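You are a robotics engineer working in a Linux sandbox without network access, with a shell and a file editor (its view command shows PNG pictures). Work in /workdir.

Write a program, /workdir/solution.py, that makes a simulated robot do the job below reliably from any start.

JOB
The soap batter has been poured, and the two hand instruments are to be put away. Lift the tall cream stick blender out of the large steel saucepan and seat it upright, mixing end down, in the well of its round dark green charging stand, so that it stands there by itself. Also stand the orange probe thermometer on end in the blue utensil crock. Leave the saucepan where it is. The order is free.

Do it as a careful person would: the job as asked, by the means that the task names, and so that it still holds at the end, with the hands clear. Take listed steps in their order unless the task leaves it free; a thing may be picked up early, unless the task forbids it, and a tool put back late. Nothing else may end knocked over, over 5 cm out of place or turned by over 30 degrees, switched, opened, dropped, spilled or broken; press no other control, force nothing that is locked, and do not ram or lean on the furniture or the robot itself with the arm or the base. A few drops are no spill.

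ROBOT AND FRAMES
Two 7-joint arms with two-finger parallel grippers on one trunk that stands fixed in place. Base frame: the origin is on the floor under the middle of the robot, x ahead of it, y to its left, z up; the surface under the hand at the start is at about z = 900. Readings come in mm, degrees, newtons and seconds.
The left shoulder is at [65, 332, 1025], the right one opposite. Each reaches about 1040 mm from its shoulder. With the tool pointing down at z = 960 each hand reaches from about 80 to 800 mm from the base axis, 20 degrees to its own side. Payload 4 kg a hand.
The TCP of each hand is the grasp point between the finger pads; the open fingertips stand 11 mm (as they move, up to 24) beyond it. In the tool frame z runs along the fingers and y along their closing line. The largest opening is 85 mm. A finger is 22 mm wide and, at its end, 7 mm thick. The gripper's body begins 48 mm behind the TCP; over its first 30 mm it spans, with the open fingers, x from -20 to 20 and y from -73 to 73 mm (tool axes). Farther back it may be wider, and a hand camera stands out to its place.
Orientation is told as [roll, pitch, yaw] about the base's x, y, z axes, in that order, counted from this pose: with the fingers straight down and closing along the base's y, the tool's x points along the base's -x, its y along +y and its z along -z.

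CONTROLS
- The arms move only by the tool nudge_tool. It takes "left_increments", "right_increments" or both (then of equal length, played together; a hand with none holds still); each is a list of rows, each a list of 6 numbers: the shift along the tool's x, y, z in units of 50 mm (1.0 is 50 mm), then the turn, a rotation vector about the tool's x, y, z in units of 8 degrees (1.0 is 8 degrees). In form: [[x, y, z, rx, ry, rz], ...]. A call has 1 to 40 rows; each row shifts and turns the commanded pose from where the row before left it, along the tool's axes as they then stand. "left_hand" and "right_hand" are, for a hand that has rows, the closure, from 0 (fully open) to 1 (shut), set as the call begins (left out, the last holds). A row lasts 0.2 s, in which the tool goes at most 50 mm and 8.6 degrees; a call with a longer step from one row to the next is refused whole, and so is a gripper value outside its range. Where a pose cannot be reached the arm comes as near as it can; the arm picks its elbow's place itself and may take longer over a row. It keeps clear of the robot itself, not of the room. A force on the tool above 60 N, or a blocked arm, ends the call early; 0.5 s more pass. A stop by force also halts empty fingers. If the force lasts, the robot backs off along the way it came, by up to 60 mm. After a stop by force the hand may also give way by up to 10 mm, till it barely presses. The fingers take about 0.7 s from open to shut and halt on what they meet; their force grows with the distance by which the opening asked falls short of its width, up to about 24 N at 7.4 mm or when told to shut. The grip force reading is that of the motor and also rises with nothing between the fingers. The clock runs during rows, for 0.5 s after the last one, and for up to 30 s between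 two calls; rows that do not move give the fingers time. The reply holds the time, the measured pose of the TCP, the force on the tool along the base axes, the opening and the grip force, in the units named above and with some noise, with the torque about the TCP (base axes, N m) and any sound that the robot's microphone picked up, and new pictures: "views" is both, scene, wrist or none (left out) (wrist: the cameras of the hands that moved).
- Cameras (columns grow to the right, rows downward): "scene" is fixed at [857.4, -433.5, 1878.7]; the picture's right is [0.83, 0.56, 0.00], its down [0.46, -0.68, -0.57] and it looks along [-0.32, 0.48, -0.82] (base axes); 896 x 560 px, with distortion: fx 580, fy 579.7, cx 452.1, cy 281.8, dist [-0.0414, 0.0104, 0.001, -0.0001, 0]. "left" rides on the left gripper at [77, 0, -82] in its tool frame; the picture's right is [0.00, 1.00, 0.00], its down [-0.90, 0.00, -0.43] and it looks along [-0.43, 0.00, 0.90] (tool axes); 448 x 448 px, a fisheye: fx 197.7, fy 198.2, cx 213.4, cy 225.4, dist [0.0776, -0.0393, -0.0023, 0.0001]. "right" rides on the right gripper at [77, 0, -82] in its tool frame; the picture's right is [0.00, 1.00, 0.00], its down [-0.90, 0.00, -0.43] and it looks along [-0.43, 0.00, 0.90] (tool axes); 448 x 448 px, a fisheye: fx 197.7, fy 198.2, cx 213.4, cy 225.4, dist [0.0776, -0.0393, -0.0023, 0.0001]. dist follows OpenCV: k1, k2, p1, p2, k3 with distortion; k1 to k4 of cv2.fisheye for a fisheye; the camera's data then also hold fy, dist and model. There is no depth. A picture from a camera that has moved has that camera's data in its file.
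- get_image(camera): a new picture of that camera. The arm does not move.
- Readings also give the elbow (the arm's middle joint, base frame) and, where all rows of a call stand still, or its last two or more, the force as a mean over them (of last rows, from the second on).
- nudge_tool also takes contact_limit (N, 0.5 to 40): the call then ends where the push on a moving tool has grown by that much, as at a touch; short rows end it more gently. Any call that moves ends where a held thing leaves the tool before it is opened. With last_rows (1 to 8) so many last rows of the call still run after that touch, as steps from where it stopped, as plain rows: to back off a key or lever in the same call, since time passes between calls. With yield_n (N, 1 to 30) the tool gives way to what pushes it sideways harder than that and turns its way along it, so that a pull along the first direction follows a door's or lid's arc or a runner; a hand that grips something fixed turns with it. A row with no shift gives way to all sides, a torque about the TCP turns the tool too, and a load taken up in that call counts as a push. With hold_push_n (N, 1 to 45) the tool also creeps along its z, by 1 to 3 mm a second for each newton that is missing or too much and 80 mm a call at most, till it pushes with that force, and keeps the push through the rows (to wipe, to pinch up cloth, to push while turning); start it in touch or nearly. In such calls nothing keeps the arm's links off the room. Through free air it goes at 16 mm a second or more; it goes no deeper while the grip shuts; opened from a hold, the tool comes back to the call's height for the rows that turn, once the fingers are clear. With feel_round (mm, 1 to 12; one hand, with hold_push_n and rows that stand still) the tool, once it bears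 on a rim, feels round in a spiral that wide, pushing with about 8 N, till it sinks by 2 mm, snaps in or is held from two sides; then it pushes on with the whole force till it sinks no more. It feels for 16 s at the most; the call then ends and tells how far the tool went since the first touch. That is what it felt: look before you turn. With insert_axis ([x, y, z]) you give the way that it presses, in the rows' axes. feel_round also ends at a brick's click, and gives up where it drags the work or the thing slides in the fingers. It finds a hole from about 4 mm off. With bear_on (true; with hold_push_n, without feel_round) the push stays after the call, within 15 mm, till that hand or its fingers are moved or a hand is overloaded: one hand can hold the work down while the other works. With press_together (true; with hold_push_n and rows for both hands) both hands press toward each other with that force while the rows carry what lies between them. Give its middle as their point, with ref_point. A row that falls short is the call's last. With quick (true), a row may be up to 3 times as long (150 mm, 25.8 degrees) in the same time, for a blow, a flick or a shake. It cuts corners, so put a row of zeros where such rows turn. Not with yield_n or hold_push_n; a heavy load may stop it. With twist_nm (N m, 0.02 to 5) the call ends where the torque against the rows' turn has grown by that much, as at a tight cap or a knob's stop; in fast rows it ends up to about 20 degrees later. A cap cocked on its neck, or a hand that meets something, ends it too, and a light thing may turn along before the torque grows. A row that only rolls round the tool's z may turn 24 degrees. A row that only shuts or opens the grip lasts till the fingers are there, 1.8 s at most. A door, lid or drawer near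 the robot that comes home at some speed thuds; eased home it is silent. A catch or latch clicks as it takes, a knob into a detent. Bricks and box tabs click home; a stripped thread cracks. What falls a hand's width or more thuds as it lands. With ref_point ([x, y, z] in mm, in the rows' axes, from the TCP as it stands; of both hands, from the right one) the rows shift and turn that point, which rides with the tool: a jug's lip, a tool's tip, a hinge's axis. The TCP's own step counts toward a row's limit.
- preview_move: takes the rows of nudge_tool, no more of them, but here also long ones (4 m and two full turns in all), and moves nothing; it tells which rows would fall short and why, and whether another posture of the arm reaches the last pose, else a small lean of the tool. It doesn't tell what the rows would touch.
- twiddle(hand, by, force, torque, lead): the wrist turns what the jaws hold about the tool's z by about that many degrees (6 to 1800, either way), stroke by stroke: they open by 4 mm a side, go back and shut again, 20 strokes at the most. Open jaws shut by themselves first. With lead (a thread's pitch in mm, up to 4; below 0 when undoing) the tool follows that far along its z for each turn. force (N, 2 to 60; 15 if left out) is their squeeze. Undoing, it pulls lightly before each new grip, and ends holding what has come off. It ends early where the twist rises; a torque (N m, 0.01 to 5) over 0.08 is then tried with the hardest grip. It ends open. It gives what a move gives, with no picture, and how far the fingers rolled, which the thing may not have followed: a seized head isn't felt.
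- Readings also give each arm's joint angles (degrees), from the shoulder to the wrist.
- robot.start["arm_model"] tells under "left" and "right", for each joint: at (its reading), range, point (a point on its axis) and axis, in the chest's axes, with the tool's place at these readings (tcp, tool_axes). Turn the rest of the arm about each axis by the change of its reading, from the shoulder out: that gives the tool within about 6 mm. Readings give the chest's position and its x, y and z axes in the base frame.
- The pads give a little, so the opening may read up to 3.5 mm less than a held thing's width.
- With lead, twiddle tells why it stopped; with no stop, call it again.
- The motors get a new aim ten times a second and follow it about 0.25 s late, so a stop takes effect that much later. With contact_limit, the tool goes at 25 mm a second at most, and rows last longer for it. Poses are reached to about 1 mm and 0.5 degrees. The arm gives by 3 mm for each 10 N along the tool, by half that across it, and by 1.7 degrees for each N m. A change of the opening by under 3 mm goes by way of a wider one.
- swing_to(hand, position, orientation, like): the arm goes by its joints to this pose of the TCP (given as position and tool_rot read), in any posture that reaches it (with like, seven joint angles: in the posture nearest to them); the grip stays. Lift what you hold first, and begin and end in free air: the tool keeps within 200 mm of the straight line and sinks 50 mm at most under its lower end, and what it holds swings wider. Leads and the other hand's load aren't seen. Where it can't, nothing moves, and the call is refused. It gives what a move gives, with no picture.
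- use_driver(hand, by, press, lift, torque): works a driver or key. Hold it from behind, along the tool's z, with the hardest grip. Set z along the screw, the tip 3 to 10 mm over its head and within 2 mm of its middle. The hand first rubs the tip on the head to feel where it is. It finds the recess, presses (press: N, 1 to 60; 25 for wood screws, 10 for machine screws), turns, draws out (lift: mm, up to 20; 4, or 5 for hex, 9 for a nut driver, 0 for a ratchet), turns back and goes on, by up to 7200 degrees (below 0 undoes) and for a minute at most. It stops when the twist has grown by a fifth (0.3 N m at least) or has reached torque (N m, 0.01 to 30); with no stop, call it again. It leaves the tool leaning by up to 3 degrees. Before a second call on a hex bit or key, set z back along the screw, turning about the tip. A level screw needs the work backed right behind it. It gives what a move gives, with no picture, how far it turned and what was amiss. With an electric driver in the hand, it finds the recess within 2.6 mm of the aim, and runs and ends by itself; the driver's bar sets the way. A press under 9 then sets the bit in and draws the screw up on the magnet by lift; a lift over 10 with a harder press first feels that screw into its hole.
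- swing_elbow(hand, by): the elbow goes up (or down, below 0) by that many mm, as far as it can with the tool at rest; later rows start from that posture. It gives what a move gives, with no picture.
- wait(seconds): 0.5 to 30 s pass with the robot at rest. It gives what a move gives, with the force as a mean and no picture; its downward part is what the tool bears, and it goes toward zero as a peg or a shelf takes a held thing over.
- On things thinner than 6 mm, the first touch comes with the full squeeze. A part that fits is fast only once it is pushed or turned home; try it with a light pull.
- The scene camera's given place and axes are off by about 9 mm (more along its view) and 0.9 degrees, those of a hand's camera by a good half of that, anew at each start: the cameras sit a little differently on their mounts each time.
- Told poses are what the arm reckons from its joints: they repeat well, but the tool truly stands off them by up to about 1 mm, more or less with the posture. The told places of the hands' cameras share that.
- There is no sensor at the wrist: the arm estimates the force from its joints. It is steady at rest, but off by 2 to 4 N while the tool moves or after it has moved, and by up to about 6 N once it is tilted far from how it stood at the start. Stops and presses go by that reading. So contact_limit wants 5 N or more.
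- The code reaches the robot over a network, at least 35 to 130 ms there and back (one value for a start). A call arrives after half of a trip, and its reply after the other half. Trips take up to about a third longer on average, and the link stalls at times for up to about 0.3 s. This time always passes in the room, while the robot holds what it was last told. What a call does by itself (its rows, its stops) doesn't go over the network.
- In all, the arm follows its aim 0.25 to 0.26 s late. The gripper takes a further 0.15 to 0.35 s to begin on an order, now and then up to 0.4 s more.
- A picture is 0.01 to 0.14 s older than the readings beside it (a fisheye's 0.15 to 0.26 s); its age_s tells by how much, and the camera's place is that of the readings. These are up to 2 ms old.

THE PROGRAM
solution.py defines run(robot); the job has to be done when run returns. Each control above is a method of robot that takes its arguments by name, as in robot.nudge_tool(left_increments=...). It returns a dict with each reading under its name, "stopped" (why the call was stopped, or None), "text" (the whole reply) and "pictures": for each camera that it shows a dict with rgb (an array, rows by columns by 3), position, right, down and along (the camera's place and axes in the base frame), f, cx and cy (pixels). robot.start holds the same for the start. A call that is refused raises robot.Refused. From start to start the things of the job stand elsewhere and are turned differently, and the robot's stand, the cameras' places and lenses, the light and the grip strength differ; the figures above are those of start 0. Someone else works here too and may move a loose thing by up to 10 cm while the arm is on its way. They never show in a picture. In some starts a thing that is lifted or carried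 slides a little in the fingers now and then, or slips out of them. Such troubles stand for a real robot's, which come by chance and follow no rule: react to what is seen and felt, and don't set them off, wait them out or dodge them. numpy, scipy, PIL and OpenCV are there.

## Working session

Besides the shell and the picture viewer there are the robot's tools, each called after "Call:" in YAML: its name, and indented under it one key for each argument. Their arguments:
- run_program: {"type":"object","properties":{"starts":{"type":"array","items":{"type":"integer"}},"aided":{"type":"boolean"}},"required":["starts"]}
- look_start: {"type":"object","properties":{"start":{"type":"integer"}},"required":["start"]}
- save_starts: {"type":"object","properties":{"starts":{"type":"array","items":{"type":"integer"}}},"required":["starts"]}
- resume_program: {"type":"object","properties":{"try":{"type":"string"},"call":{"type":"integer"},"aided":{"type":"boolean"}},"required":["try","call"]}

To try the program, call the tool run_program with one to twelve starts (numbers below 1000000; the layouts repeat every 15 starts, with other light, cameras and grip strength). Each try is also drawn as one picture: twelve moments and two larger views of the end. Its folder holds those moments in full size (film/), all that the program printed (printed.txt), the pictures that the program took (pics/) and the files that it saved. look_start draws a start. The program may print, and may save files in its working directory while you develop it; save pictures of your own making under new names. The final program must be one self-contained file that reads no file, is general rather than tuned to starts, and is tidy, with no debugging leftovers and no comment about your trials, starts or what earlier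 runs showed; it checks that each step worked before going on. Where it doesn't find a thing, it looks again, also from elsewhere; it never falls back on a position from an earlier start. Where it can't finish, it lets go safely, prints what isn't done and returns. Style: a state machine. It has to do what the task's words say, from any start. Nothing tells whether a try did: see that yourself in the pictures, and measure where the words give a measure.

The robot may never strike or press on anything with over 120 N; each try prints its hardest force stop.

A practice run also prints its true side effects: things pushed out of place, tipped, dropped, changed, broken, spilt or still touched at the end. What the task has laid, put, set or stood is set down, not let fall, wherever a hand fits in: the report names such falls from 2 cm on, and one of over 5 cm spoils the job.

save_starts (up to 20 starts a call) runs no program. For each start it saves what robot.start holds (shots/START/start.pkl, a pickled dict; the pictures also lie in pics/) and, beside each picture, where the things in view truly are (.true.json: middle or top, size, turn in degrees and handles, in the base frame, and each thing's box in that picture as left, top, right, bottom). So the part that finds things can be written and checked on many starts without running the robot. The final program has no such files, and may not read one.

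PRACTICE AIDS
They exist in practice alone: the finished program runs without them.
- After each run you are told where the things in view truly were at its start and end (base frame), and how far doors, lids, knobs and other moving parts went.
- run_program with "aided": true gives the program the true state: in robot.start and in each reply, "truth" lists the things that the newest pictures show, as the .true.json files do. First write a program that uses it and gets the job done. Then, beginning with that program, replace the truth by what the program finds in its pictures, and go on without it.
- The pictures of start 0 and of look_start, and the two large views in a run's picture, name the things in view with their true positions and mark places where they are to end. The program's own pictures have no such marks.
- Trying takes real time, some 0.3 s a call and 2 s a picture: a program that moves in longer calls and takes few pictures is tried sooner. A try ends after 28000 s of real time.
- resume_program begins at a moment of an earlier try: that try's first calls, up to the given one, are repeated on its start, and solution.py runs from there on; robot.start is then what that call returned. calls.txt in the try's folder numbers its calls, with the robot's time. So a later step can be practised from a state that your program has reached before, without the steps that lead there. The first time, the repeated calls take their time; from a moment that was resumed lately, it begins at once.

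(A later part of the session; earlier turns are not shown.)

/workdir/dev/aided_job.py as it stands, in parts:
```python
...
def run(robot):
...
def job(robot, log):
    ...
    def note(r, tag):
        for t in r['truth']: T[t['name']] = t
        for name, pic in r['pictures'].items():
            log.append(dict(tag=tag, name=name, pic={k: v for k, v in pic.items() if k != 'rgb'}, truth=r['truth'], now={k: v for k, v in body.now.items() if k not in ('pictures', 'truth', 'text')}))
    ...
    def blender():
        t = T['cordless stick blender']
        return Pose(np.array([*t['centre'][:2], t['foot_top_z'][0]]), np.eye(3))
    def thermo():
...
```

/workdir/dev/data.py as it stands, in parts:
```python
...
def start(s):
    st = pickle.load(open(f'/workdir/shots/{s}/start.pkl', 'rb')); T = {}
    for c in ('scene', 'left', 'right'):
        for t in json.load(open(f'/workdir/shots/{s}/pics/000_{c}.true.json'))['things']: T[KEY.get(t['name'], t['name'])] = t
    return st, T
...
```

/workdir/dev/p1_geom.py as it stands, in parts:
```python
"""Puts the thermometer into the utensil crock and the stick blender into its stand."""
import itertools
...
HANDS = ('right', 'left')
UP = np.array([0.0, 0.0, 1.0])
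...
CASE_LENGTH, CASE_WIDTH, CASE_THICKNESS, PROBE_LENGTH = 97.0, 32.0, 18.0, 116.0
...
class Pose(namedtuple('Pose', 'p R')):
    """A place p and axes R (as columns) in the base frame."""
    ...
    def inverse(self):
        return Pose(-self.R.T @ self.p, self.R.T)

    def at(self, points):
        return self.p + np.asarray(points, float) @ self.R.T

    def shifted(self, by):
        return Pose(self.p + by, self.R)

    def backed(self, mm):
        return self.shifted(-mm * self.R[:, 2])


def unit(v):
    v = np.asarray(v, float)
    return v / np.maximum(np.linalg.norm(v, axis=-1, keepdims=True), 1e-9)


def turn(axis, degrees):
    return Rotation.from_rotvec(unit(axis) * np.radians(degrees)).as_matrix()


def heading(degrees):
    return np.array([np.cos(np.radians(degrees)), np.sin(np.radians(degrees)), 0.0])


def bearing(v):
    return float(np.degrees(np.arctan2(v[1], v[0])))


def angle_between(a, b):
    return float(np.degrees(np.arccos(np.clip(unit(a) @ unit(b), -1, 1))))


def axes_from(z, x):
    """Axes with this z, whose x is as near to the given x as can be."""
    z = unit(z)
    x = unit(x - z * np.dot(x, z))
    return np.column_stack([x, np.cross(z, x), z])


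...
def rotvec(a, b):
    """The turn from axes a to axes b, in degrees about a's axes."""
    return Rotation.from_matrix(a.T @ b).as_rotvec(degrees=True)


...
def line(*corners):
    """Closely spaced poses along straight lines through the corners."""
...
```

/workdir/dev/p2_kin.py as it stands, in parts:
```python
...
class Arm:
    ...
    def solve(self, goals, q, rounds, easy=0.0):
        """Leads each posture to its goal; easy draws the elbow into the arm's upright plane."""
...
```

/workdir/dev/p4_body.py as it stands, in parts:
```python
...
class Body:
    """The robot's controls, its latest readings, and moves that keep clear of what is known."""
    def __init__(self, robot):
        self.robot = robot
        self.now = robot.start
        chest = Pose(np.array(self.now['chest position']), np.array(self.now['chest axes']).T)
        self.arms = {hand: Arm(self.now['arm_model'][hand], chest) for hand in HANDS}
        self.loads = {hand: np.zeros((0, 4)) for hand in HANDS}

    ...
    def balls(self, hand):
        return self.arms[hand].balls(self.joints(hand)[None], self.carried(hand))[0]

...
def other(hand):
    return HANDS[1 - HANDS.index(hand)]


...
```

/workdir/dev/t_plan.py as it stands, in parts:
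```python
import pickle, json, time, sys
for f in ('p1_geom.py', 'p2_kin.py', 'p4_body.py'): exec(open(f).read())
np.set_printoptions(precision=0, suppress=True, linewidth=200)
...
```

```bash
cd /workdir/dev; cat > p3_vision.py <<'E'


# ---------------------------------------------------------------- pictures

ORANGE, BLUE, TEAL, PALE, DARK = range(5)


def ramp(x, low, high):
    return np.clip((x - low) / (high - low), 0, 1)


def paints(rgb):
    """How orange, blue, teal, pale and dark each pixel looks, once the colour cast is taken out."""
    logs = np.log(rgb + 12)
    red, blue = logs[..., 0] - logs[..., 1], logs[..., 2] - logs[..., 1]
    grey = (rgb.min(-1) > 45) & (rgb.max(-1) < 245) & (np.hypot(red, blue) < 0.3)
    red, blue, light = (c - np.median(c[grey]) for c in (red, blue, logs[..., 1]))
    hue, tint = np.degrees(np.arctan2(blue, red)), np.hypot(red, blue)

    def hued(middle, width, weak, strong):
        return ramp(np.abs((hue - middle + 180) % 360 - 180), width + 14, width) * ramp(tint, weak, strong)

    return np.stack([hued(-24, 16, 0.12, 0.4), hued(133, 16, 0.15, 0.45), hued(172, 14, 0.1, 0.28),
                     ramp(tint, 0.3, 0.15) * ramp(light, -0.7, -0.2), ramp(light, 0.4, -2.0)])


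class Picture:
    """A picture with its camera's lens and pose; screens are balls that hide what lies behind them."""

    def __init__(self, data, mount, screens):
        self.lens = data
        self.pose = Pose(np.array(data['position']), axes_from(data['along'], np.array(data['right']))) @ mount
        self.rgb = cv2.GaussianBlur(data['rgb'].astype(np.float32), (0, 0), 0.6)
        self.paints = paints(self.rgb)
        height, width = self.rgb.shape[:2]
        self.depth = np.zeros((height, width), np.float32)
        self.depth[3:-3, 3:-3] = np.inf
        if data['model'] == 'fisheye':
            rows, columns = np.indices((height, width))
            self.depth[np.hypot(columns - data['cx'], rows - data['cy']) > 0.495 * width] = 0
        reach = np.linalg.norm(screens[:, :3] - self.pose.p, axis=1)
        for pixel, distance, radius in zip(self.project(screens[:, :3]), reach, screens[:, 3] + 3):
            if distance > radius + 25 and np.abs(pixel).max() < 3000:
                cover = cv2.circle(np.zeros((height, width), np.uint8), pixel.astype(int).tolist(),
                                   int(data['f'] * np.arcsin(radius / distance)), 1, -1) > 0
                self.depth[cover] = np.minimum(self.depth[cover], distance)

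    def project(self, points):
        x, y, z = np.moveaxis((points - self.pose.p) @ self.pose.R, -1, 0)
        k = self.lens['dist']
        off = np.hypot(x, y) + 1e-9
        angle = np.arctan2(off, z)
        if self.lens['model'] == 'fisheye':
            scale = angle * np.polyval([*k[3::-1], 1], angle ** 2) / off
            u, v = x * scale, y * scale
        else:
            a, b = x / np.maximum(z, 1), y / np.maximum(z, 1)
            r2 = a * a + b * b
            scale = np.polyval([k[4], k[1], k[0], 1], r2)
            u = a * scale + 2 * k[2] * a * b + k[3] * (r2 + 2 * a * a)
            v = b * scale + 2 * k[3] * a * b + k[2] * (r2 + 2 * b * b)
        pixels = np.stack([self.lens['f'] * u + self.lens['cx'], self.lens['fy'] * v + self.lens['cy']], -1)
        return np.where(angle[..., None] < 1.35, pixels, -1e4)

    def index(self, pixels):
        columns, rows = np.moveaxis(np.rint(pixels).astype(int), -1, 0)
        return np.clip(rows, 0, self.depth.shape[0] - 1), np.clip(columns, 0, self.depth.shape[1] - 1)

    def paint_at(self, paint, points):
        """How much the points show that paint, and whether they are in view."""
        index = self.index(self.project(points))
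        seen = np.linalg.norm(points - self.pose.p, axis=-1) < self.depth[index]
        return self.paints[(paint, *index)], seen

    def edge_offsets(self, pixels, normals, paint, reach):
        """How far along each normal the paint ends, in pixels, and how plainly."""
        steps = np.arange(-int(2 * reach) - 6, int(2 * reach) + 7) / 2
        spots = pixels[:, None] + steps[:, None] * normals[:, None]
        aside = normals[:, None, ::-1] * [1, -1]
        colour = sum(cv2.remap(self.rgb, (spots + side * aside).astype(np.float32), None, cv2.INTER_LINEAR)
                     for side in (-1, 0, 1)) / 3
        slope = np.linalg.norm(colour[:, 6:-4] - colour[:, 4:-6], axis=-1)
        share = self.paints[(paint[:, None], *self.index(spots))]
        drop = np.maximum(share[:, 2:-10], share[:, 4:-8]) - np.minimum(share[:, 8:-4], share[:, 10:-2])
        before, peak, after = slope[:, :-2], slope[:, 1:-1], slope[:, 2:]
        plain = ramp(drop, 0.05, 0.35) * (peak >= before) * (peak > after) * ramp(peak, 2, 10)
        best = (plain * peak ** 0.5 * np.exp(-0.5 * (steps[6:-6] / reach) ** 2)).argmax(1)
        before, peak, after, plain = (a[np.arange(len(best)), best] for a in (before, peak, after, plain))
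        fine = np.clip((after - before) / np.maximum(4 * peak - 2 * (before + after), 1e-6), -0.5, 0.5)
        return steps[6:-6][best] + fine / 2, plain


# ---------------------------------------------------------------- how the things look

# An edge is a row: its point, its direction, the way out of the paint, the paint; all in the thing's frame.
# A patch is a row: its point, a paint, and a weight that is below 0 where the paint must not be.

def edge_rows(points, directions, outward, paint):
    parts = np.broadcast_arrays(points, directions, outward)
    return np.column_stack([*parts, np.full(len(parts[0]), paint)])


def ring(eye, z, radius, normal, outward, paint):
    """The part of a level circle that faces the eye; normal and outward are given as (radial, up)."""
    radial = np.array([heading(a) for a in range(0, 360, 12)])
    points = radius * radial + z * UP
    facing_eye = np.sum(unit(eye - points) * unit(normal[0] * radial + normal[1] * UP), 1) > 0.25
    return edge_rows(points, np.cross(UP, radial), outward[0] * radial + outward[1] * UP, paint)[facing_eye]


def flanks(eye, lower, upper, count, paint):
    """The two outlines of a cone between two circles, each given as (z, radius)."""
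    z, radius = np.linspace(lower, upper, count).T
    slope = (upper[1] - lower[1]) / (upper[0] - lower[0])
    cosine = (lower[1] + slope * (eye[2] - lower[0])) / max(np.hypot(*eye[:2]), 1)
    if abs(cosine) > 0.9:
        return np.zeros((0, 10))
    sides = [heading(bearing(eye) + side * np.degrees(np.arccos(cosine))) for side in (-1, 1)]
    return np.vstack([edge_rows(np.outer(radius, out) + np.outer(z, UP), UP + slope * out, out - slope * UP, paint)
                      for out in sides])


def stand_edges(eye):
    return [ring(eye, 40, 39, (0, 1), (1, 0), DARK), ring(eye, 39.5, 43.5, (-1, 0.3), (1, 1), TEAL),
            flanks(eye, (12, 55.5), (22, 52.5), 3, TEAL), flanks(eye, (27, 50), (36, 45.5), 3, TEAL)]


def crock_edges(eye):
    return [ring(eye, 159, 59.5, (1, 0.5), (-1, 1), BLUE), flanks(eye, (25, 55), (130, 58), 8, BLUE),
            flanks(eye, (149, 61), (155, 61), 2, BLUE)]


def blender_edges(eye):
    return [ring(eye, 342, 23, (1, 0), (0, -1), TEAL), flanks(eye, (345, 23), (351, 23), 3, TEAL),
            ring(eye, 192, 23.5, (1, 0), (0, 1), TEAL), ring(eye, 180, 23.5, (1, 0), (0, -1), TEAL),
            flanks(eye, (183, 23.5), (189, 23.5), 3, TEAL)]


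def thermometer_edges(eye):
    """The outline of the case, a box with rounded edges, and the border of its display."""
    rounding = 4.0
    core = np.array([CASE_LENGTH, CASE_WIDTH, CASE_THICKNESS]) / 2 - rounding
    groups = []
    for axis, along in enumerate(np.eye(3)[:2]):
        for corner in itertools.product((-1, 1), repeat=2):
            corner = np.insert(corner, axis, 0)
            points = corner * core + np.outer(np.linspace(-0.9, 0.9, (12, 5)[axis]) * core[axis], along)
            out = unit(np.cross(along, eye - corner * core))
            out *= np.sign(out @ corner)
            if (out * corner >= 0).all():
                groups.append(edge_rows(points + rounding * out, along, out, ORANGE))
    if unit(eye)[2] > 0.3:
        middle, half = np.array([9.0, 0, CASE_THICKNESS / 2]), np.array([23.5, 11.5])
        for axis, side in itertools.product((0, 1), (-1, 1)):
            along, out = np.eye(3)[axis], side * np.eye(3)[1 - axis]
            points = middle + out * half[1 - axis] + np.outer(np.linspace(-0.8, 0.8, (7, 4)[axis]) * half[axis], along)
            groups.append(edge_rows(points, along, -out, ORANGE))
    return groups


def patches(paint, weight, xs, ys, zs):
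    points = np.array(list(itertools.product(xs, ys, zs)), float)
    return np.column_stack([points, np.full(len(points), paint), np.full(len(points), weight / len(points))])


def arc(paint, weight, radius, azimuths, zs):
    return np.vstack([patches(paint, weight / len(azimuths), *radius * heading(a)[:2, None], zs) for a in azimuths])


# Round things turn the x of their patches toward the camera. The first patch of a thing is its key.
Shape = namedtuple('Shape', 'edges patches round')
SHAPES = {
    'stand': Shape(stand_edges, np.vstack([
        arc(TEAL, 0.1, 48, [0], [30]), arc(TEAL, 0.5, 49, range(-90, 91, 30), [12, 28]),
        arc(TEAL, 0.4, 38, range(105, 256, 30), [36]), arc(TEAL, -0.6, 65, [-110, -90, -70, 70, 90, 110], [14]),
        arc(TEAL, -0.4, 54, range(120, 241, 30), [46])]), True),
    'crock': Shape(crock_edges, np.vstack([
        arc(BLUE, 0.1, 58, [0], [135]), arc(BLUE, 0.5, 55, range(-60, 61, 30), [30, 85]),
        arc(BLUE, 0.4, 58, range(-60, 61, 20), [145]), arc(BLUE, -0.5, 70, [-90, 90], [60, 100, 140]),
        arc(BLUE, -0.7, 48, range(-60, 61, 30), [166])]), True),
    'blender': Shape(blender_edges, np.vstack([
        arc(TEAL, 0.4, 21, [0, -40, 40], [350]), arc(TEAL, 0.25, 23, [-40, 0, 40], [186]),
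        arc(PALE, 0.35, 22, [-30, 30], [205, 235, 260, 310, 330]),
        arc(TEAL, -0.6, 22, [-30, 0, 30], [203, 330]), patches(TEAL, -0.4, [0], [-33, 33], [186, 350])]), True),
    'thermometer': Shape(thermometer_edges, np.vstack([
        patches(ORANGE, 0.1, [-20], [0], [9]), patches(ORANGE, 0.5, [-42, -32, -22], [-10, 10], [9]),
        patches(ORANGE, 0.25, [41], [-9, 0, 9], [9]), patches(ORANGE, 0.15, [-5, 10, 25], [-14, 14], [8]),
        patches(ORANGE, -0.6, [-7, 9, 25], [-5, 5], [9]), patches(ORANGE, -0.4, [-35, 0, 35], [-26, 26], [6]),
        patches(ORANGE, -0.3, [-60, 60], [-8, 8], [6])]), False)}


# ---------------------------------------------------------------- finding a thing in one picture

Sighting = namedtuple('Sighting', 'pose offset information score')


def match(picture, marks, places, axes):
    """How well the patches fit the picture at each of many poses, from 1 down."""
    share, seen = picture.paint_at(marks[:, 3].astype(int), places[:, None] + marks[:, :3] @ axes.transpose(0, 2, 1))
    weights = marks[:, 4] * seen
    return (share * weights).sum(1) / np.maximum(np.maximum(weights, 0).sum(1), 0.55)


def likely_poses(picture, shape, places, axes):
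    """The few best fitting of the given poses, well apart, with their scores."""
    if shape.round:
        z = axes[:, :, 2]
        y = unit(np.cross(z, picture.pose.p - places))
        axes = np.stack([np.cross(y, z), y, z], -1)
    key = shape.patches[0]
    share, seen = picture.paint_at(int(key[3]), places + axes @ key[:3])
    keep = np.flatnonzero((share > 0.2) & seen)
    places, axes = places[keep], axes[keep]
    scores = match(picture, shape.patches, places, axes)
    found = []
    while len(found) < 3 and scores.max(initial=0) > 0.3:
        i = scores.argmax()
        found.append((Pose(places[i], axes[i]), scores[i]))
        scores[np.linalg.norm(places - places[i], axis=1) < 25] = 0
    return found


def fit_edges(picture, shape, guess, play):
    """Fits the thing's edges to the picture; play is how far it may leave the guess, as in stepped().

    Gives the pose, the further step that the picture alone asks for, its information, and the share
    of the edges in view that were met.
    """
    pose, step, swell = guess, np.zeros(6), 0.0
    firmness = np.diag([*np.asarray(play, float) ** -2, 0.5 ** -2])
    for mm in (7, 4, 2.5, 1.5, 1):
        edges = np.vstack(shape.edges(pose.inverse().at(picture.pose.p)))
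        edges = edges[picture.paint_at(0, pose.at(edges[:, :3]))[1]]
        if len(edges) < 10:
            return None
        points = pose.at(edges[:, :3])
        pixels = picture.project(points)
        drift = np.stack([picture.project(points + axis) - pixels for axis in pose.R.T], -1)
        normals = unit(np.einsum('nij,nj->ni', drift, edges[:, 3:6])[:, ::-1] * [1, -1])
        pull = np.einsum('ni,nij->nj', normals, drift)
        sign = np.sign(np.sum(pull * edges[:, 6:9], 1))[:, None]
        normals, pull = normals * sign, pull * sign
        J = np.column_stack([pull, np.radians(np.cross(edges[:, :3], pull)), np.ones(len(edges))])
        reach = max(mm * np.median(np.linalg.norm(pull, axis=1)), 2.0)
        offsets, plain = picture.edge_offsets(pixels, normals, edges[:, 9].astype(int), reach)
        change, past = np.append(np.zeros(6), swell), np.append(step, 0)
        for width in (reach, reach / 2, reach / 4):
            weights = plain / (1 + ((offsets - J @ change) / width) ** 2) ** 2 / 0.5 ** 2
            information = J.T @ (J * weights[:, None])
            change = np.linalg.solve(information + firmness, J.T @ (weights * offsets) - firmness @ past)
        pose, step, swell = pose.stepped(change[:6]), step + change[:6], change[6]
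    misses = offsets - J @ change
    information += np.diag([1e-4] * 6 + [firmness[6, 6]])
    spread = np.linalg.inv(information)
    rest = spread @ (J.T @ (weights * misses) - firmness[6] * swell)
    met = np.mean((plain > 0.3) & (np.abs(misses) < reach / 2))
    DEBUG.update(edges=edges, misses=misses, plain=plain, pull=pull, pixels=pixels, normals=normals, offsets=offsets, swell=swell)
    return pose, rest[:6], spread[:6, :6], met


DEBUG = {}
E
python3 - <<'E'
import re
s=open('p1_geom.py').read()
s=s.replace('''        return self.shifted(-mm * self.R[:, 2])
''','''        return self.shifted(-mm * self.R[:, 2])

    def stepped(self, step):
        """Moved by a shift and a rotation vector (degrees) in its own axes."""
        return self @ Pose(step[:3], Rotation.from_rotvec(step[3:], degrees=True).as_matrix())

    def step_to(self, other):
        return np.concatenate([self.R.T @ (other.p - self.p), rotvec(self.R, other.R)])
''')
open('p1_geom.py','w').write(s)
E
cat > t_find.py <<'E'
import sys, time, data
for f in ('p1_geom.py', 'p2_kin.py', 'p3_vision.py', 'p4_body.py'): exec(open(f).read())
np.set_printoptions(precision=1, suppress=True, linewidth=200)
class Fake: pass
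def true_pose(name, t):
    if name == 'thermometer':
        a = -heading(t['yaw']); return Pose(np.array(t['centre']) - a * 58, axes_from(UP, a))
    return Pose(np.array([*t['centre'][:2], t['foot_top_z'][0]]), np.eye(3))
def grid(name):
    xy = np.mgrid[300:1000:6, -650:650:6].reshape(2, -1).T.astype(float)
    z = dict(stand=900, crock=900, blender=905, thermometer=909)[name]
    places = np.column_stack([xy, np.full(len(xy), z)])
    if name != 'thermometer': return places, np.tile(np.eye(3), (len(places), 1, 1))
    R = np.array([turn(UP, a) for a in range(0, 360, 12)])
    return np.repeat(places, len(R), 0), np.tile(R, (len(places), 1, 1))
G = {n: grid(n) for n in SHAPES}
I = Pose(np.zeros(3), np.eye(3))
if __name__ == '__main__':
  for s in map(int, sys.argv[1:]):
    st, T = data.start(s); r = Fake(); r.start = st; body = Body(r)
    screens = np.vstack([body.balls(h) for h in HANDS])
    for cam, d in st['pictures'].items():
        t0 = time.time(); P = Picture(d, I, screens); out = []
        for name, shape in SHAPES.items():
            tp = true_pose(name, T[name]); o = []
            for pose, score in likely_poses(P, shape, *G[name]):
                f = fit_edges(P, shape, pose, (10, 10, 6, 1, 1, 10))
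                if f is None: continue
                e = np.linalg.norm((f[0].p - tp.p)[:2])
                if name == 'thermometer' and angle_between(f[0].R[:, 0], tp.R[:, 0]) > 30: e = -e
                o.append('%.2f/%.2f@%.0f' % (score, f[3], e))
            out.append('%s %-36s' % (name[:2], ' '.join(o[:2])))
        print('%2d %-5s' % (s, cam), ''.join(out), '%.1fs' % (time.time() - t0))
E
python3 t_find.py $(seq 0 14)
```

```text
 0 scene st 0.95/0.89@20 0.43/0.00@34           cr 0.98/0.74@24 0.52/0.44@23           bl 0.98/0.80@33 0.74/0.12@551          th 0.96/0.66@22 0.60/0.21@-61           0.9s
 0 right st 0.96/0.84@2 0.46/0.82@9             cr 0.96/0.81@5 0.55/0.08@67            bl 0.62/0.13@659 0.44/0.02@604         th 0.89/0.39@-51 0.73/0.64@1            0.4s
 0 left  st 0.38/0.00@321 0.36/0.14@322         cr 0.86/0.73@2 0.47/0.03@20            bl 0.44/0.07@489 0.44/0.02@503         th 0.49/0.18@-59 0.48/0.23@-30          0.5s
 1 scene st 0.95/0.79@15 0.53/0.79@17           cr 0.94/0.57@17 0.53/0.40@24           bl 1.00/0.79@34 0.72/0.11@582          th 0.84/0.50@13 0.60/0.20@-40           0.7s
 1 right st 0.95/0.84@5 0.47/0.86@15            cr 0.87/0.82@2 0.51/0.10@16            bl 0.57/0.09@563 0.44/0.03@514         th 0.35/0.16@-23 0.33/0.07@-58          0.7s
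 1 left  st 0.81/0.71@8 0.69/0.72@21            cr 0.99/0.85@7 0.89/0.85@9             bl 0.56/0.19@483 0.49/0.06@463         th 0.32/0.12@689 0.30/0.23@-641         0.5s
 2 scene st 0.98/0.75@26 0.49/0.74@23           cr 0.99/0.86@32 0.62/0.46@16           bl 1.00/0.83@19 0.68/0.15@720          th 0.88/0.61@25 0.60/0.25@-26           0.7s
 2 right st 0.85/0.77@3 0.48/0.28@19            cr 1.00/0.91@6 0.79/0.55@15            bl 0.59/0.14@592 0.45/0.00@544         th 0.54/0.21@-68 0.54/0.52@6            0.5s
 2 left  st 0.34/0.68@17 0.31/0.63@9            cr 0.91/0.72@6 0.70/0.15@29            bl 0.57/0.09@401 0.32/0.00@376         th                                      0.5s
 3 scene st 0.95/0.84@18 0.45/0.05@44           cr 0.97/0.71@12 0.59/0.49@26           bl 1.00/0.83@42 0.59/0.25@650          th 0.71/0.55@14 0.56/0.25@-32           0.7s
 3 right st 0.86/0.74@9 0.45/0.11@23            cr 0.99/0.78@5 0.64/0.89@19            bl 0.60/0.15@536 0.45/0.00@505         th 0.78/0.52@11 0.51/0.18@-40           0.5s
 3 left  st                                     cr 0.89/0.37@39 0.89/0.64@12           bl 0.40/0.02@411 0.38/0.09@16          th                                      0.3s
 4 scene st 0.98/0.88@8 0.50/0.88@9             cr 1.00/0.63@11 0.64/0.60@9            bl 1.00/0.87@25 0.80/0.50@591          th 0.71/0.46@9 0.50/0.09@-70            0.6s
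 4 right st 0.87/0.67@11 0.52/0.67@7            cr 0.88/0.59@17 0.74/0.30@27           bl 0.57/0.15@571 0.43/0.02@511         th 0.53/0.16@-63 0.52/0.09@60           0.4s
 4 left  st                                     cr 1.00/0.85@16 0.82/0.91@7            bl 0.45/0.09@456                       th 0.76/0.33@-59 0.73/0.59@5            0.4s
 5 scene st 0.91/0.75@3 0.51/0.77@8             cr 1.00/0.77@10 0.90/0.77@7            bl 0.93/0.78@27 0.75/0.18@660          th 0.76/0.61@5 0.57/0.21@62             0.6s
 5 right st 0.94/0.84@1 0.45/0.86@6             cr 1.00/0.82@3 0.57/0.52@17            bl 0.62/0.09@587 0.45/0.02@543         th 0.47/0.21@-56 0.38/0.04@-49          0.4s
 5 left  st 0.31/0.07@322                       cr 0.83/0.71@3 0.47/0.29@10            bl 0.48/0.00@444 0.45/0.07@501         th 0.74/0.62@-62 0.59/0.36@-28          0.5s
 6 scene st 0.84/0.84@6 0.47/0.63@7             cr 0.85/0.51@12 0.52/0.03@31           bl 0.93/0.72@15 0.64/0.33@679          th 0.72/0.48@7 0.54/0.14@-51            0.6s
 6 right st 0.91/0.75@2 0.42/0.07@23            cr 0.53/0.17@84 0.48/0.11@41           bl 0.62/0.14@586 0.46/0.00@559         th 0.68/0.71@7 0.59/0.25@-43            0.4s
 6 left  st 0.55/0.54@27 0.50/0.79@10           cr 0.95/0.79@14 0.85/0.75@7            bl 0.33/0.05@421                       th 0.47/0.41@-50 0.45/0.22@-32          0.4s
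 7 scene st 0.95/0.79@15 0.52/0.81@20           cr 1.00/0.71@14 0.72/0.68@27           bl 0.96/0.21@629 0.93/0.76@35          th 0.73/0.66@15 0.60/0.20@-58           0.5s
 7 right st 0.89/0.63@10 0.51/0.67@9            cr 0.99/0.80@13 0.68/0.83@10           bl 0.60/0.03@549 0.54/0.24@27          th 0.61/0.73@7 0.53/0.23@-39            0.4s
 7 left  st 0.39/0.03@22 0.35/0.09@283          cr 0.80/0.68@7 0.55/0.06@14            bl 0.48/0.03@489 0.37/0.00@395         th 0.71/0.22@-68 0.65/0.52@18           0.4s
 8 scene st 0.84/0.77@6 0.44/0.05@33            cr 0.87/0.40@10 0.54/0.11@27           bl 0.98/0.81@16 0.75/0.16@714          th 0.73/0.55@9 0.60/0.21@-39            0.6s
 8 right st 0.70/0.61@2 0.40/0.14@34            cr 0.89/0.76@5 0.48/0.04@53            bl 0.51/0.03@644 0.37/0.05@589         th 0.70/0.79@5 0.64/0.32@-43            0.4s
 8 left  st                                     cr 0.99/0.82@4 0.76/0.82@8             bl 0.48/0.05@462                       th 0.51/0.16@-64 0.49/0.14@-64          0.4s
 9 scene st 0.88/0.70@12 0.75/0.61@6            cr 0.94/0.51@5 0.48/0.29@14            bl 0.97/0.83@29 0.68/0.24@312          th 0.51/0.05@-73 0.48/0.11@-68          0.7s
 9 right st 0.93/0.74@10 0.45/0.75@9            cr 0.98/0.58@9 0.70/0.73@18            bl 0.62/0.06@544 0.47/0.05@507         th 0.58/0.17@29 0.46/0.08@-70           0.4s
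 9 left  st 0.33/0.09@272                       cr 0.90/0.86@12 0.47/0.06@26           bl 0.48/0.00@411 0.45/0.07@481         th 0.49/0.12@-79 0.49/0.25@-17          0.4s
10 scene st 0.92/0.77@4 0.45/0.02@41            cr 0.99/0.63@4 0.68/0.40@20            bl 1.00/0.60@19 0.76/0.44@587          th 0.76/0.68@7 0.61/0.21@-37            0.6s
10 right st 0.90/0.72@2 0.52/0.70@8             cr 0.83/0.69@14 0.55/0.38@4            bl 0.53/0.20@565 0.45/0.00@526         th 0.81/0.61@4 0.56/0.25@-45            0.4s
10 left  st 0.35/0.14@279 0.30/0.04@306         cr 0.96/0.85@14 0.69/0.54@7            bl 0.42/0.11@421                       th 0.62/0.45@8 0.55/0.16@-37            0.5s
11 scene st 0.47/0.54@27 0.39/0.02@311          cr 0.87/0.51@18 0.51/0.40@23           bl 0.75/0.35@15 0.72/0.18@236          th 0.43/0.14@-24 0.40/0.16@63           0.6s
11 right st 0.93/0.81@5 0.44/0.28@7             cr 1.00/0.85@4 0.86/0.85@12            bl 0.62/0.08@616 0.46/0.05@593         th 0.65/0.61@5 0.59/0.20@-47            0.4s
11 left  st                                     cr 1.00/0.88@1 0.94/0.82@10            bl 0.54/0.03@496 0.40/0.02@427         th 0.48/0.21@-58 0.47/0.21@-58          0.4s
12 scene st 0.91/0.93@17 0.49/0.88@24           cr 1.00/0.80@11 0.60/0.40@30           bl 1.00/0.23@743 1.00/0.76@47          th 0.53/0.36@14 0.51/0.12@-65           0.6s
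12 right st 0.81/0.81@6 0.41/0.79@13            cr 0.76/0.43@2 0.53/0.09@25            bl 0.52/0.07@624 0.44/0.00@572         th 0.53/0.57@6 0.51/0.23@-45            0.4s
12 left  st 0.63/0.86@4 0.51/0.36@26            cr 0.81/0.56@76 0.77/1.00@36           bl 0.59/0.37@29 0.56/0.02@520          th                                      0.4s
13 scene st 0.99/0.82@24 0.56/0.81@28           cr 0.96/0.54@27 0.50/0.05@61           bl 0.99/0.80@47 0.72/0.23@623          th 0.79/0.61@23 0.54/0.20@-19           0.6s
13 right st 0.94/0.86@14 0.46/0.04@16           cr 0.83/0.62@10 0.53/0.47@5            bl 0.62/0.13@611 0.47/0.05@565         th                                      0.4s
13 left  st 0.76/0.86@24 0.54/0.88@9            cr 0.99/0.93@10 0.81/0.89@21           bl 0.71/0.08@528 0.53/0.05@49          th                                      0.4s
14 scene st 0.98/0.70@15 0.64/0.61@14           cr 0.98/0.74@17 0.80/0.49@29           bl 0.98/0.78@18 0.72/0.77@21           th 0.82/0.70@23 0.62/0.66@-28           0.6s
14 right st 0.91/0.79@6 0.43/0.77@4             cr 1.00/0.85@17 0.72/0.30@19           bl 0.62/0.00@584 0.48/0.00@548         th 0.54/0.48@9 0.49/0.20@-48            0.4s
14 left  st 0.35/0.07@293                       cr 0.94/0.85@5 0.60/0.79@3             bl 0.47/0.07@496 0.46/0.03@440         th 0.54/0.27@-34 0.53/0.21@-68          0.4s
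```

```bash
cd /workdir/dev; cat > t_shape.py <<'E'
import sys, glob
sys.argv = sys.argv[:1]
__name__ = 'x'; exec(open('t_find.py').read())
sets = []
for s in range(35):
    st, T = data.start(s)
    sets.append([(c, d, st, T, 'start') for c, d in st['pictures'].items()] + [st])
for d in sorted(glob.glob('../runs/00[56]_*')):
    st, _ = data.start(int(d.split('start')[1]))
    sets.append([(e['name'], e['pic'], e['now'], e['T'], e['tag']) for e in data.run(d)] + [st])
rows = []
for si, S in enumerate(sets):
    r = Fake(); r.start = S[-1]; body = Body(r)
    for cam, d, now, T, tag in S[:-1]:
        body.now = now; P = Picture(d, I, np.vstack([body.balls(h) for h in HANDS]))
        for name, shape in SHAPES.items():
            t = T[name]
            if t['tilt'] > 0: continue
            if name == 'blender' and tag in ('bl_lift', 'bl_over', 'bl_grip', 'bl_set'): continue
            tp = true_pose(name, t); m = 40 if cam == 'scene' else 14
            off = np.mgrid[-m:m + 1:3.5, -m:m + 1:3.5, -6:7:6].reshape(3, -1).T
            c = likely_poses(P, shape, tp.p + off, np.tile(tp.R, (len(off), 1, 1)))
            if not c or c[0][1] < 0.5: continue
            f = fit_edges(P, shape, c[0][0], (10, 10, 6, 1, 1, 10))
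            if f is None or f[3] < 0.45: continue
            D = DEBUG; E = D['edges']; ok = (D['plain'] > 0.5) & (np.abs(D['misses']) < 2.5)
            if shape.round: tp = Pose(tp.p, turn(UP, bearing(f[0].R[:, 0])))
            pts = tp.at(E[:, :3]); px = P.project(pts)
            res = np.sum(D['normals'] * (D['pixels'] + D['normals'] * D['offsets'][:, None] - px), 1)
            pw = D['pull'] @ f[0].R.T
            Jm = -np.column_stack([pw @ P.pose.R, np.radians(np.cross(pts - P.pose.p, pw)) @ P.pose.R])
            for i in np.flatnonzero(ok):
                p = E[i, :3]
                if shape.round:
                    key = (name, round(p[2], 1), round(np.hypot(*p[:2]), 1), abs(E[i, 5]) > 0.3); g = [D['pull'][i] @ unit(p * [1, 1, 0]), D['pull'][i][2]]
                else:
                    ax = int(abs(E[i, 4]) > 0.5); disp = abs(p[2] - 9) < 1e-6 and abs(p[1]) < 11.6 and abs(p[0]) < 40
                    key = (name, 'display' if disp else 'case', 'long' if ax == 0 else 'end%+d' % np.sign(p[0] - 9), 'top' if p[2] > 0 else 'bottom')
                    g = [D['pull'][i][1] * np.sign(p[1]) if ax == 0 else D['pull'][i][0], D['pull'][i][2]]
                rows.append(((si, cam), key, Jm[i], g, res[i], np.linalg.norm(D['pull'][i])))
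import scipy.sparse as sp, scipy.sparse.linalg as sl
cams = sorted({r[0] for r in rows}); keys = sorted({r[1] for r in rows}); nc = len(cams) * 7
ci = {c: i for i, c in enumerate(cams)}; ki = {k: i for i, k in enumerate(keys)}
A = sp.lil_matrix((len(rows), nc + 2 * len(keys))); y = np.array([r[4] for r in rows])
for i, r in enumerate(rows):
    a = ci[r[0]] * 7; A[i, a:a + 7] = [*r[2], 1]; b = nc + 2 * ki[r[1]]; A[i, b:b + 2] = r[3]
A = A.tocsr(); sig = np.hypot(0.4, 0.5 * np.array([r[5] for r in rows]))
prior = np.array([v for c in cams for v in ([6, 6, 8, .6, .6, .6, .2] if c[1] == 'scene' else [3.5] * 3 + [.35] * 3 + [.2])] + [1.0] * 2 * len(keys)) ** -2
w = sig ** -2 / 4
for _ in range(6):
    x = sl.spsolve((A.T @ sp.diags(w) @ A + sp.diags(prior)).tocsc(), A.T @ (w * y)); e = y - A @ x
    w = sig ** -2 / 4 / (1 + (e / sig / 1.5) ** 2)
kk = np.array([ki[r[1]] for r in rows])
for k in keys:
    m = kk == ki[k]; print(k, m.sum(), 'd=', x[nc + 2 * ki[k]:][:2], 'mad %.2f' % np.median(np.abs(e[m])))
X = x[:nc].reshape(-1, 7); np.set_printoptions(precision=2)
for n in ('scene', 'left', 'right'):
    m = np.array([c[1] == n for c in cams]); print(n, 'mean', X[m].mean(0), 'sd', X[m].std(0))
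for c in cams:
    if c[0] >= 35: print(c, X[ci[c]])
E
time python3 t_shape.py 2>&1 | sed 's/np.float64//g; s/np.True_/flank/; s/np.False_/ring/'
```

```text
('blender', (180.0), (23.5), ring) 1196 d= [-1.9  5. ] mad 0.24
('blender', (183.0), (23.5), flank) 91 d= [-0.4 -0. ] mad 0.24
('blender', (186.0), (23.5), flank) 46 d= [-0.5 -0. ] mad 0.25
('blender', (189.0), (23.5), flank) 14 d= [-0.4  0. ] mad 0.16
('blender', (192.0), (23.5), ring) 1037 d= [-2.3  7.1] mad 0.13
('blender', (342.0), (23.0), ring) 1398 d= [-1.2  2.2] mad 0.13
('blender', (345.0), (23.0), flank) 204 d= [-0.3 -0. ] mad 0.22
('blender', (348.0), (23.0), flank) 237 d= [-0.4 -0. ] mad 0.25
('blender', (351.0), (23.0), flank) 221 d= [-1.  0.] mad 0.31
('crock', (25.0), (55.0), flank) 300 d= [ 3.4 -0.1] mad 0.22
('crock', (40.0), (55.4), flank) 295 d= [ 3.  -0.1] mad 0.21
('crock', (55.0), (55.9), flank) 303 d= [ 2.6 -0.1] mad 0.19
('crock', (70.0), (56.3), flank) 306 d= [ 2.2 -0.1] mad 0.21
('crock', (85.0), (56.7), flank) 307 d= [ 1.8 -0.1] mad 0.21
('crock', (100.0), (57.1), flank) 318 d= [ 1.5 -0. ] mad 0.22
('crock', (115.0), (57.6), flank) 307 d= [ 1.1 -0. ] mad 0.20
('crock', (130.0), (58.0), flank) 274 d= [ 0.9 -0. ] mad 0.22
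('crock', (149.0), (61.0), flank) 100 d= [ 0.5 -0. ] mad 0.18
('crock', (155.0), (61.0), flank) 16 d= [0.8 0. ] mad 0.30
('crock', (159.0), (59.5), ring) 1807 d= [ 0.6 -0.5] mad 0.35
('stand', (12.0), (55.5), flank) 320 d= [-1.  -0.3] mad 0.38
('stand', (17.0), (54.0), flank) 324 d= [-1.1 -0.3] mad 0.33
('stand', (22.0), (52.5), flank) 342 d= [-1.3 -0.4] mad 0.25
('stand', (27.0), (50.0), flank) 316 d= [-0.7 -0.4] mad 0.33
('stand', (31.5), (47.7), flank) 32 d= [-0.3 -0.1] mad 0.47
('stand', (31.5), (47.8), flank) 290 d= [-0.7 -0.4] mad 0.35
('stand', (36.0), (45.5), flank) 323 d= [-0.7 -0.3] mad 0.50
('stand', (39.5), (43.5), ring) 2548 d= [ 1.3 -3.6] mad 0.58
('stand', (40.0), (39.0), ring) 4859 d= [-0.4 -0.2] mad 0.26
('thermometer', 'case', 'end+1', 'bottom') 97 d= [-1.3 -0.5] mad 0.88
('thermometer', 'case', 'end+1', 'top') 243 d= [-2. -1.] mad 0.36
('thermometer', 'case', 'end-1', 'bottom') 127 d= [-0.7  0. ] mad 1.04
('thermometer', 'case', 'end-1', 'top') 189 d= [ 1.3 -0.5] mad 0.45
('thermometer', 'case', 'long', 'bottom') 570 d= [-0.5 -4.4] mad 0.53
('thermometer', 'case', 'long', 'top') 1167 d= [-0.2 -2.6] mad 0.44
('thermometer', 'display', 'end+1', 'top') 198 d= [ 1.3 -0.1] mad 0.29
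('thermometer', 'display', 'end-1', 'top') 168 d= [2.7 0.2] mad 0.36
('thermometer', 'display', 'long', 'top') 862 d= [-0.4 -0.1] mad 0.30
scene mean [ 1.03 -1.59  1.78 -0.2   0.09  0.06  0.08] sd [ 3.6   2.98 11.14  0.54  0.57  0.43  0.06]
left mean [ 0.93  0.39 -0.29 -0.06  0.1  -0.05 -0.08] sd [1.89 2.15 2.24 0.23 0.3  0.19 0.12]
right mean [ 0.81  0.03  0.35 -0.08  0.09  0.02 -0.08] sd [2.29 2.63 4.8  0.2  0.2  0.34 0.08]
(35, 'left') [-0.92 -1.3   0.76  0.08  0.28  0.1  -0.06]
(35, 'right') [-2.98 -3.19  5.56 -0.06  0.31  0.15 -0.04]
(35, 'scene') [ 0.25 -6.66  0.16 -0.09 -0.98  0.95 -0.01]
(36, 'left') [-0.34 -1.88 -5.16 -0.25  0.73  0.01 -0.09]
(36, 'right') [-3.2  -2.27 -0.61 -0.02 -0.06  0.45  0.  ]
(36, 'scene') [  5.76   2.87 -13.63  -0.33  -0.66  -0.05   0.12]
(37, 'left') [ 3.2   1.03 -0.89  0.11 -0.15  0.54 -0.12]
(37, 'right') [-1.82  0.14  1.31  0.26  0.2  -0.31 -0.04]
(37, 'scene') [ 3.04 -2.2   5.46 -0.52  0.55 -0.18  0.1 ]
(38, 'left') [-0.35 -1.16  0.37  0.06  0.03  0.15  0.02]
(38, 'right') [-0.6   0.07  1.24  0.15 -0.16 -0.39 -0.07]
(38, 'scene') [-0.79 -2.08 23.23  0.73 -0.16 -0.28  0.07]
(39, 'left') [ 2.56 -1.34 -4.76 -0.23 -0.18 -0.16 -0.1 ]
(39, 'right') [ 1.72  7.35 12.64  0.06  0.11  0.49 -0.11]
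(39, 'scene') [ -1.87  -5.3  -10.49  -1.1    0.06  -0.26   0.04]
(40, 'left') [-0.67  3.21  0.26 -0.06 -0.16  0.01 -0.13]
(40, 'right') [ 4.23  0.47 -2.77 -0.45 -0.31 -0.69 -0.22]
(40, 'scene') [-2.78 -1.14 -3.03 -0.19  0.7   0.    0.09]
(41, 'left') [-0.78 -1.55  0.76  0.8   0.56 -0.2  -0.03]
(41, 'right') [-1.28 -4.12  2.17 -0.27  0.1  -0.03  0.03]
(41, 'scene') [3.73 4.12 1.62 0.11 0.06 0.57 0.03]
(42, 'left') [-1.23  2.23 -3.42 -0.09  0.14  0.17 -0.29]
(42, 'right') [ 1.93 -2.36 -8.22  0.09 -0.04  0.41 -0.01]
(42, 'scene') [ -1.08  -1.22 -19.27   0.5    0.4   -0.12   0.21]
real	0m46.078s
user	0m43.709s
sys	0m1.978s
```

```bash
cd /workdir/dev; python3 - <<'E'
s=open('p3_vision.py').read()
a=s.index('def stand_edges'); b=s.index('def thermometer_edges')
s=s[:a]+'''def stand_edges(eye):
    return [ring(eye, 40, 38.7, (0, 1), (1, 0), DARK), ring(eye, 38.5, 43, (-1, 0.3), (1, 1), TEAL),
            flanks(eye, (12, 54.4), (22, 51.2), 3, TEAL), flanks(eye, (27, 49.2), (36, 44.8), 3, TEAL)]


def crock_edges(eye):
    return [ring(eye, 158.5, 60, (1, 0.5), (-1, 1), BLUE), flanks(eye, (25, 58.4), (130, 58.6), 8, BLUE),
            flanks(eye, (149, 61.5), (155, 61.5), 2, BLUE)]


def blender_edges(eye):
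    return [ring(eye, 344.5, 22.5, (1, 0), (0, -1), TEAL), flanks(eye, (347, 22.6), (353, 22.3), 3, TEAL),
            ring(eye, 199.5, 22.5, (1, 0), (0, 1), TEAL), ring(eye, 186, 22.5, (1, 0), (0, -1), TEAL),
            flanks(eye, (190, 23), (196, 23), 3, TEAL)]


'''+s[b:]
s=s.replace("np.array([9.0, 0, CASE_THICKNESS / 2]), np.array([23.5, 11.5])","np.array([11.0, 0, CASE_THICKNESS / 2]), np.array([22.8, 11.1])")
s=s.replace("[186]","[193]").replace("[203, 330]","[212, 332]").replace("[186, 350]","[193, 352]").replace("[350]","[352]").replace("[205, 235,","[212, 235,")
open('p3_vision.py','w').write(s)
E
cat > draw.py <<'E'
from PIL import Image, ImageDraw
def overlay(P, size=440, pad=10):
    D = DEBUG; px = D['pixels']; lo, hi = px.min(0) - pad, px.max(0) + pad; c = (lo + hi) / 2; h = (hi - lo).max() / 2; s = size / (2 * h)
    M = np.array([[s, 0, -s * (c[0] - h)], [0, s, -s * (c[1] - h)]])
    im = cv2.warpAffine(P.lens['rgb'], M, (size, size), flags=cv2.INTER_CUBIC).copy()
    for p, n, o, pl in zip(px, D['normals'], D['offsets'], D['plain']):
        a = M @ [*p, 1]; b = M @ [*(p + n * o), 1]
        cv2.circle(im, a.astype(int).tolist(), 2, (255, 255, 0), -1)
        if pl > 0.3: cv2.circle(im, b.astype(int).tolist(), 1, (0, 255, 0), -1); cv2.line(im, a.astype(int).tolist(), b.astype(int).tolist(), (0, 255, 0), 1)
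    return im
def sheet(ims, cols, out='/workdir/pics/m.png'):
    ims = list(ims) + [ims[0] * 0] * (-len(ims) % cols)
    Image.fromarray(np.vstack([np.hstack(ims[i:i + cols]) for i in range(0, len(ims), cols)])).save(out)
E
cat > t_ov.py <<'E'
import sys
__name__ = 'x'; exec(open('t_find.py').read()); exec(open('draw.py').read())
ims = []
for d, tags in (('006_start5', ('th_hover', 'th_at')), ('006_start3', ('start', 'th_hover', 'th_at')), ('006_start4', ('start', 'th_hover', 'th_at')), ('006_start6', ('start', 'th_hover'))):
    st, _ = data.start(int(d.split('start')[1])); r = Fake(); r.start = st; body = Body(r)
    for e in data.run('../runs/' + d):
        if e['tag'] not in tags or e['name'] == 'left' or (e['name'] == 'scene' and e['tag'] != 'start'): continue
        body.now = e['now']; P = Picture(e['pic'], I, np.vstack([body.balls(h) for h in HANDS]))
        tp = true_pose('thermometer', e['T']['thermometer']); m = 30
        off = np.mgrid[-m:m + 1:3.5, -m:m + 1:3.5, -6:7:6].reshape(3, -1).T
        c = likely_poses(P, SHAPES['thermometer'], tp.p + off, np.tile(tp.R, (len(off), 1, 1)))
        f = fit_edges(P, SHAPES['thermometer'], c[0][0], (10, 10, 8, 1, 1, 10)); print(d, e['tag'], e['name'], c[0][1], f[3], tp.step_to(f[0]))
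        ims.append(overlay(P))
sheet(ims[:12], 4)
E
python3 t_ov.py
```

```text
006_start5 th_hover right 1.0 0.875 [-3.2 -1.   0.   0.  -0.6 -0.4]
006_start5 th_at right 1.0 0.8392857142857143 [-3.8 -0.8  0.9  0.2  0.1 -0.2]
006_start3 start scene 0.860820696565012 0.5714285714285714 [13.3  0.9  2.3 -0.1 -0.1  2.1]
006_start3 start right 0.7430810435054203 0.5357142857142857 [-5.2  8.8 -6.7  0.1  0.2  2.4]
006_start3 th_hover right 0.8305242767712722 0.48214285714285715 [ 7.5  1.3  1.5 -0.1  0.2  0.6]
006_start3 th_at right 1.0 0.8035714285714286 [ 6.7  2.2 12.2  0.4 -0.7  0.6]
006_start4 start scene 0.7602238409221171 0.5357142857142857 [ 9.2 -2.6 -4.1  0.6  0.3 -0. ]
006_start4 start right 0.48036018861845753 0.44642857142857145 [ -5.1  -2.6 -13.4   0.3   0.1  -1.4]
006_start4 th_hover right 0.8654616102576256 0.7142857142857143 [-4.1 -2.8 -3.6  0.2 -1.6 -0.5]
006_start4 th_at right 0.8126368001103401 0.8571428571428571 [ 7.5 -4.  -6.2  0.4  1.1 -0.5]
006_start6 start scene 0.7991194119676948 0.6071428571428571 [-10.6 -12.2  13.2   0.1  -0.3  -0.5]
006_start6 start right 0.8110811984787385 0.7142857142857143 [-2.6 -5.8 -6.6  0.3 -0.1  1. ]
006_start6 th_hover right 0.8171852931380271 0.8928571428571429 [11.  -1.6 -5.5 -0.1  1.4  0.2]
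```

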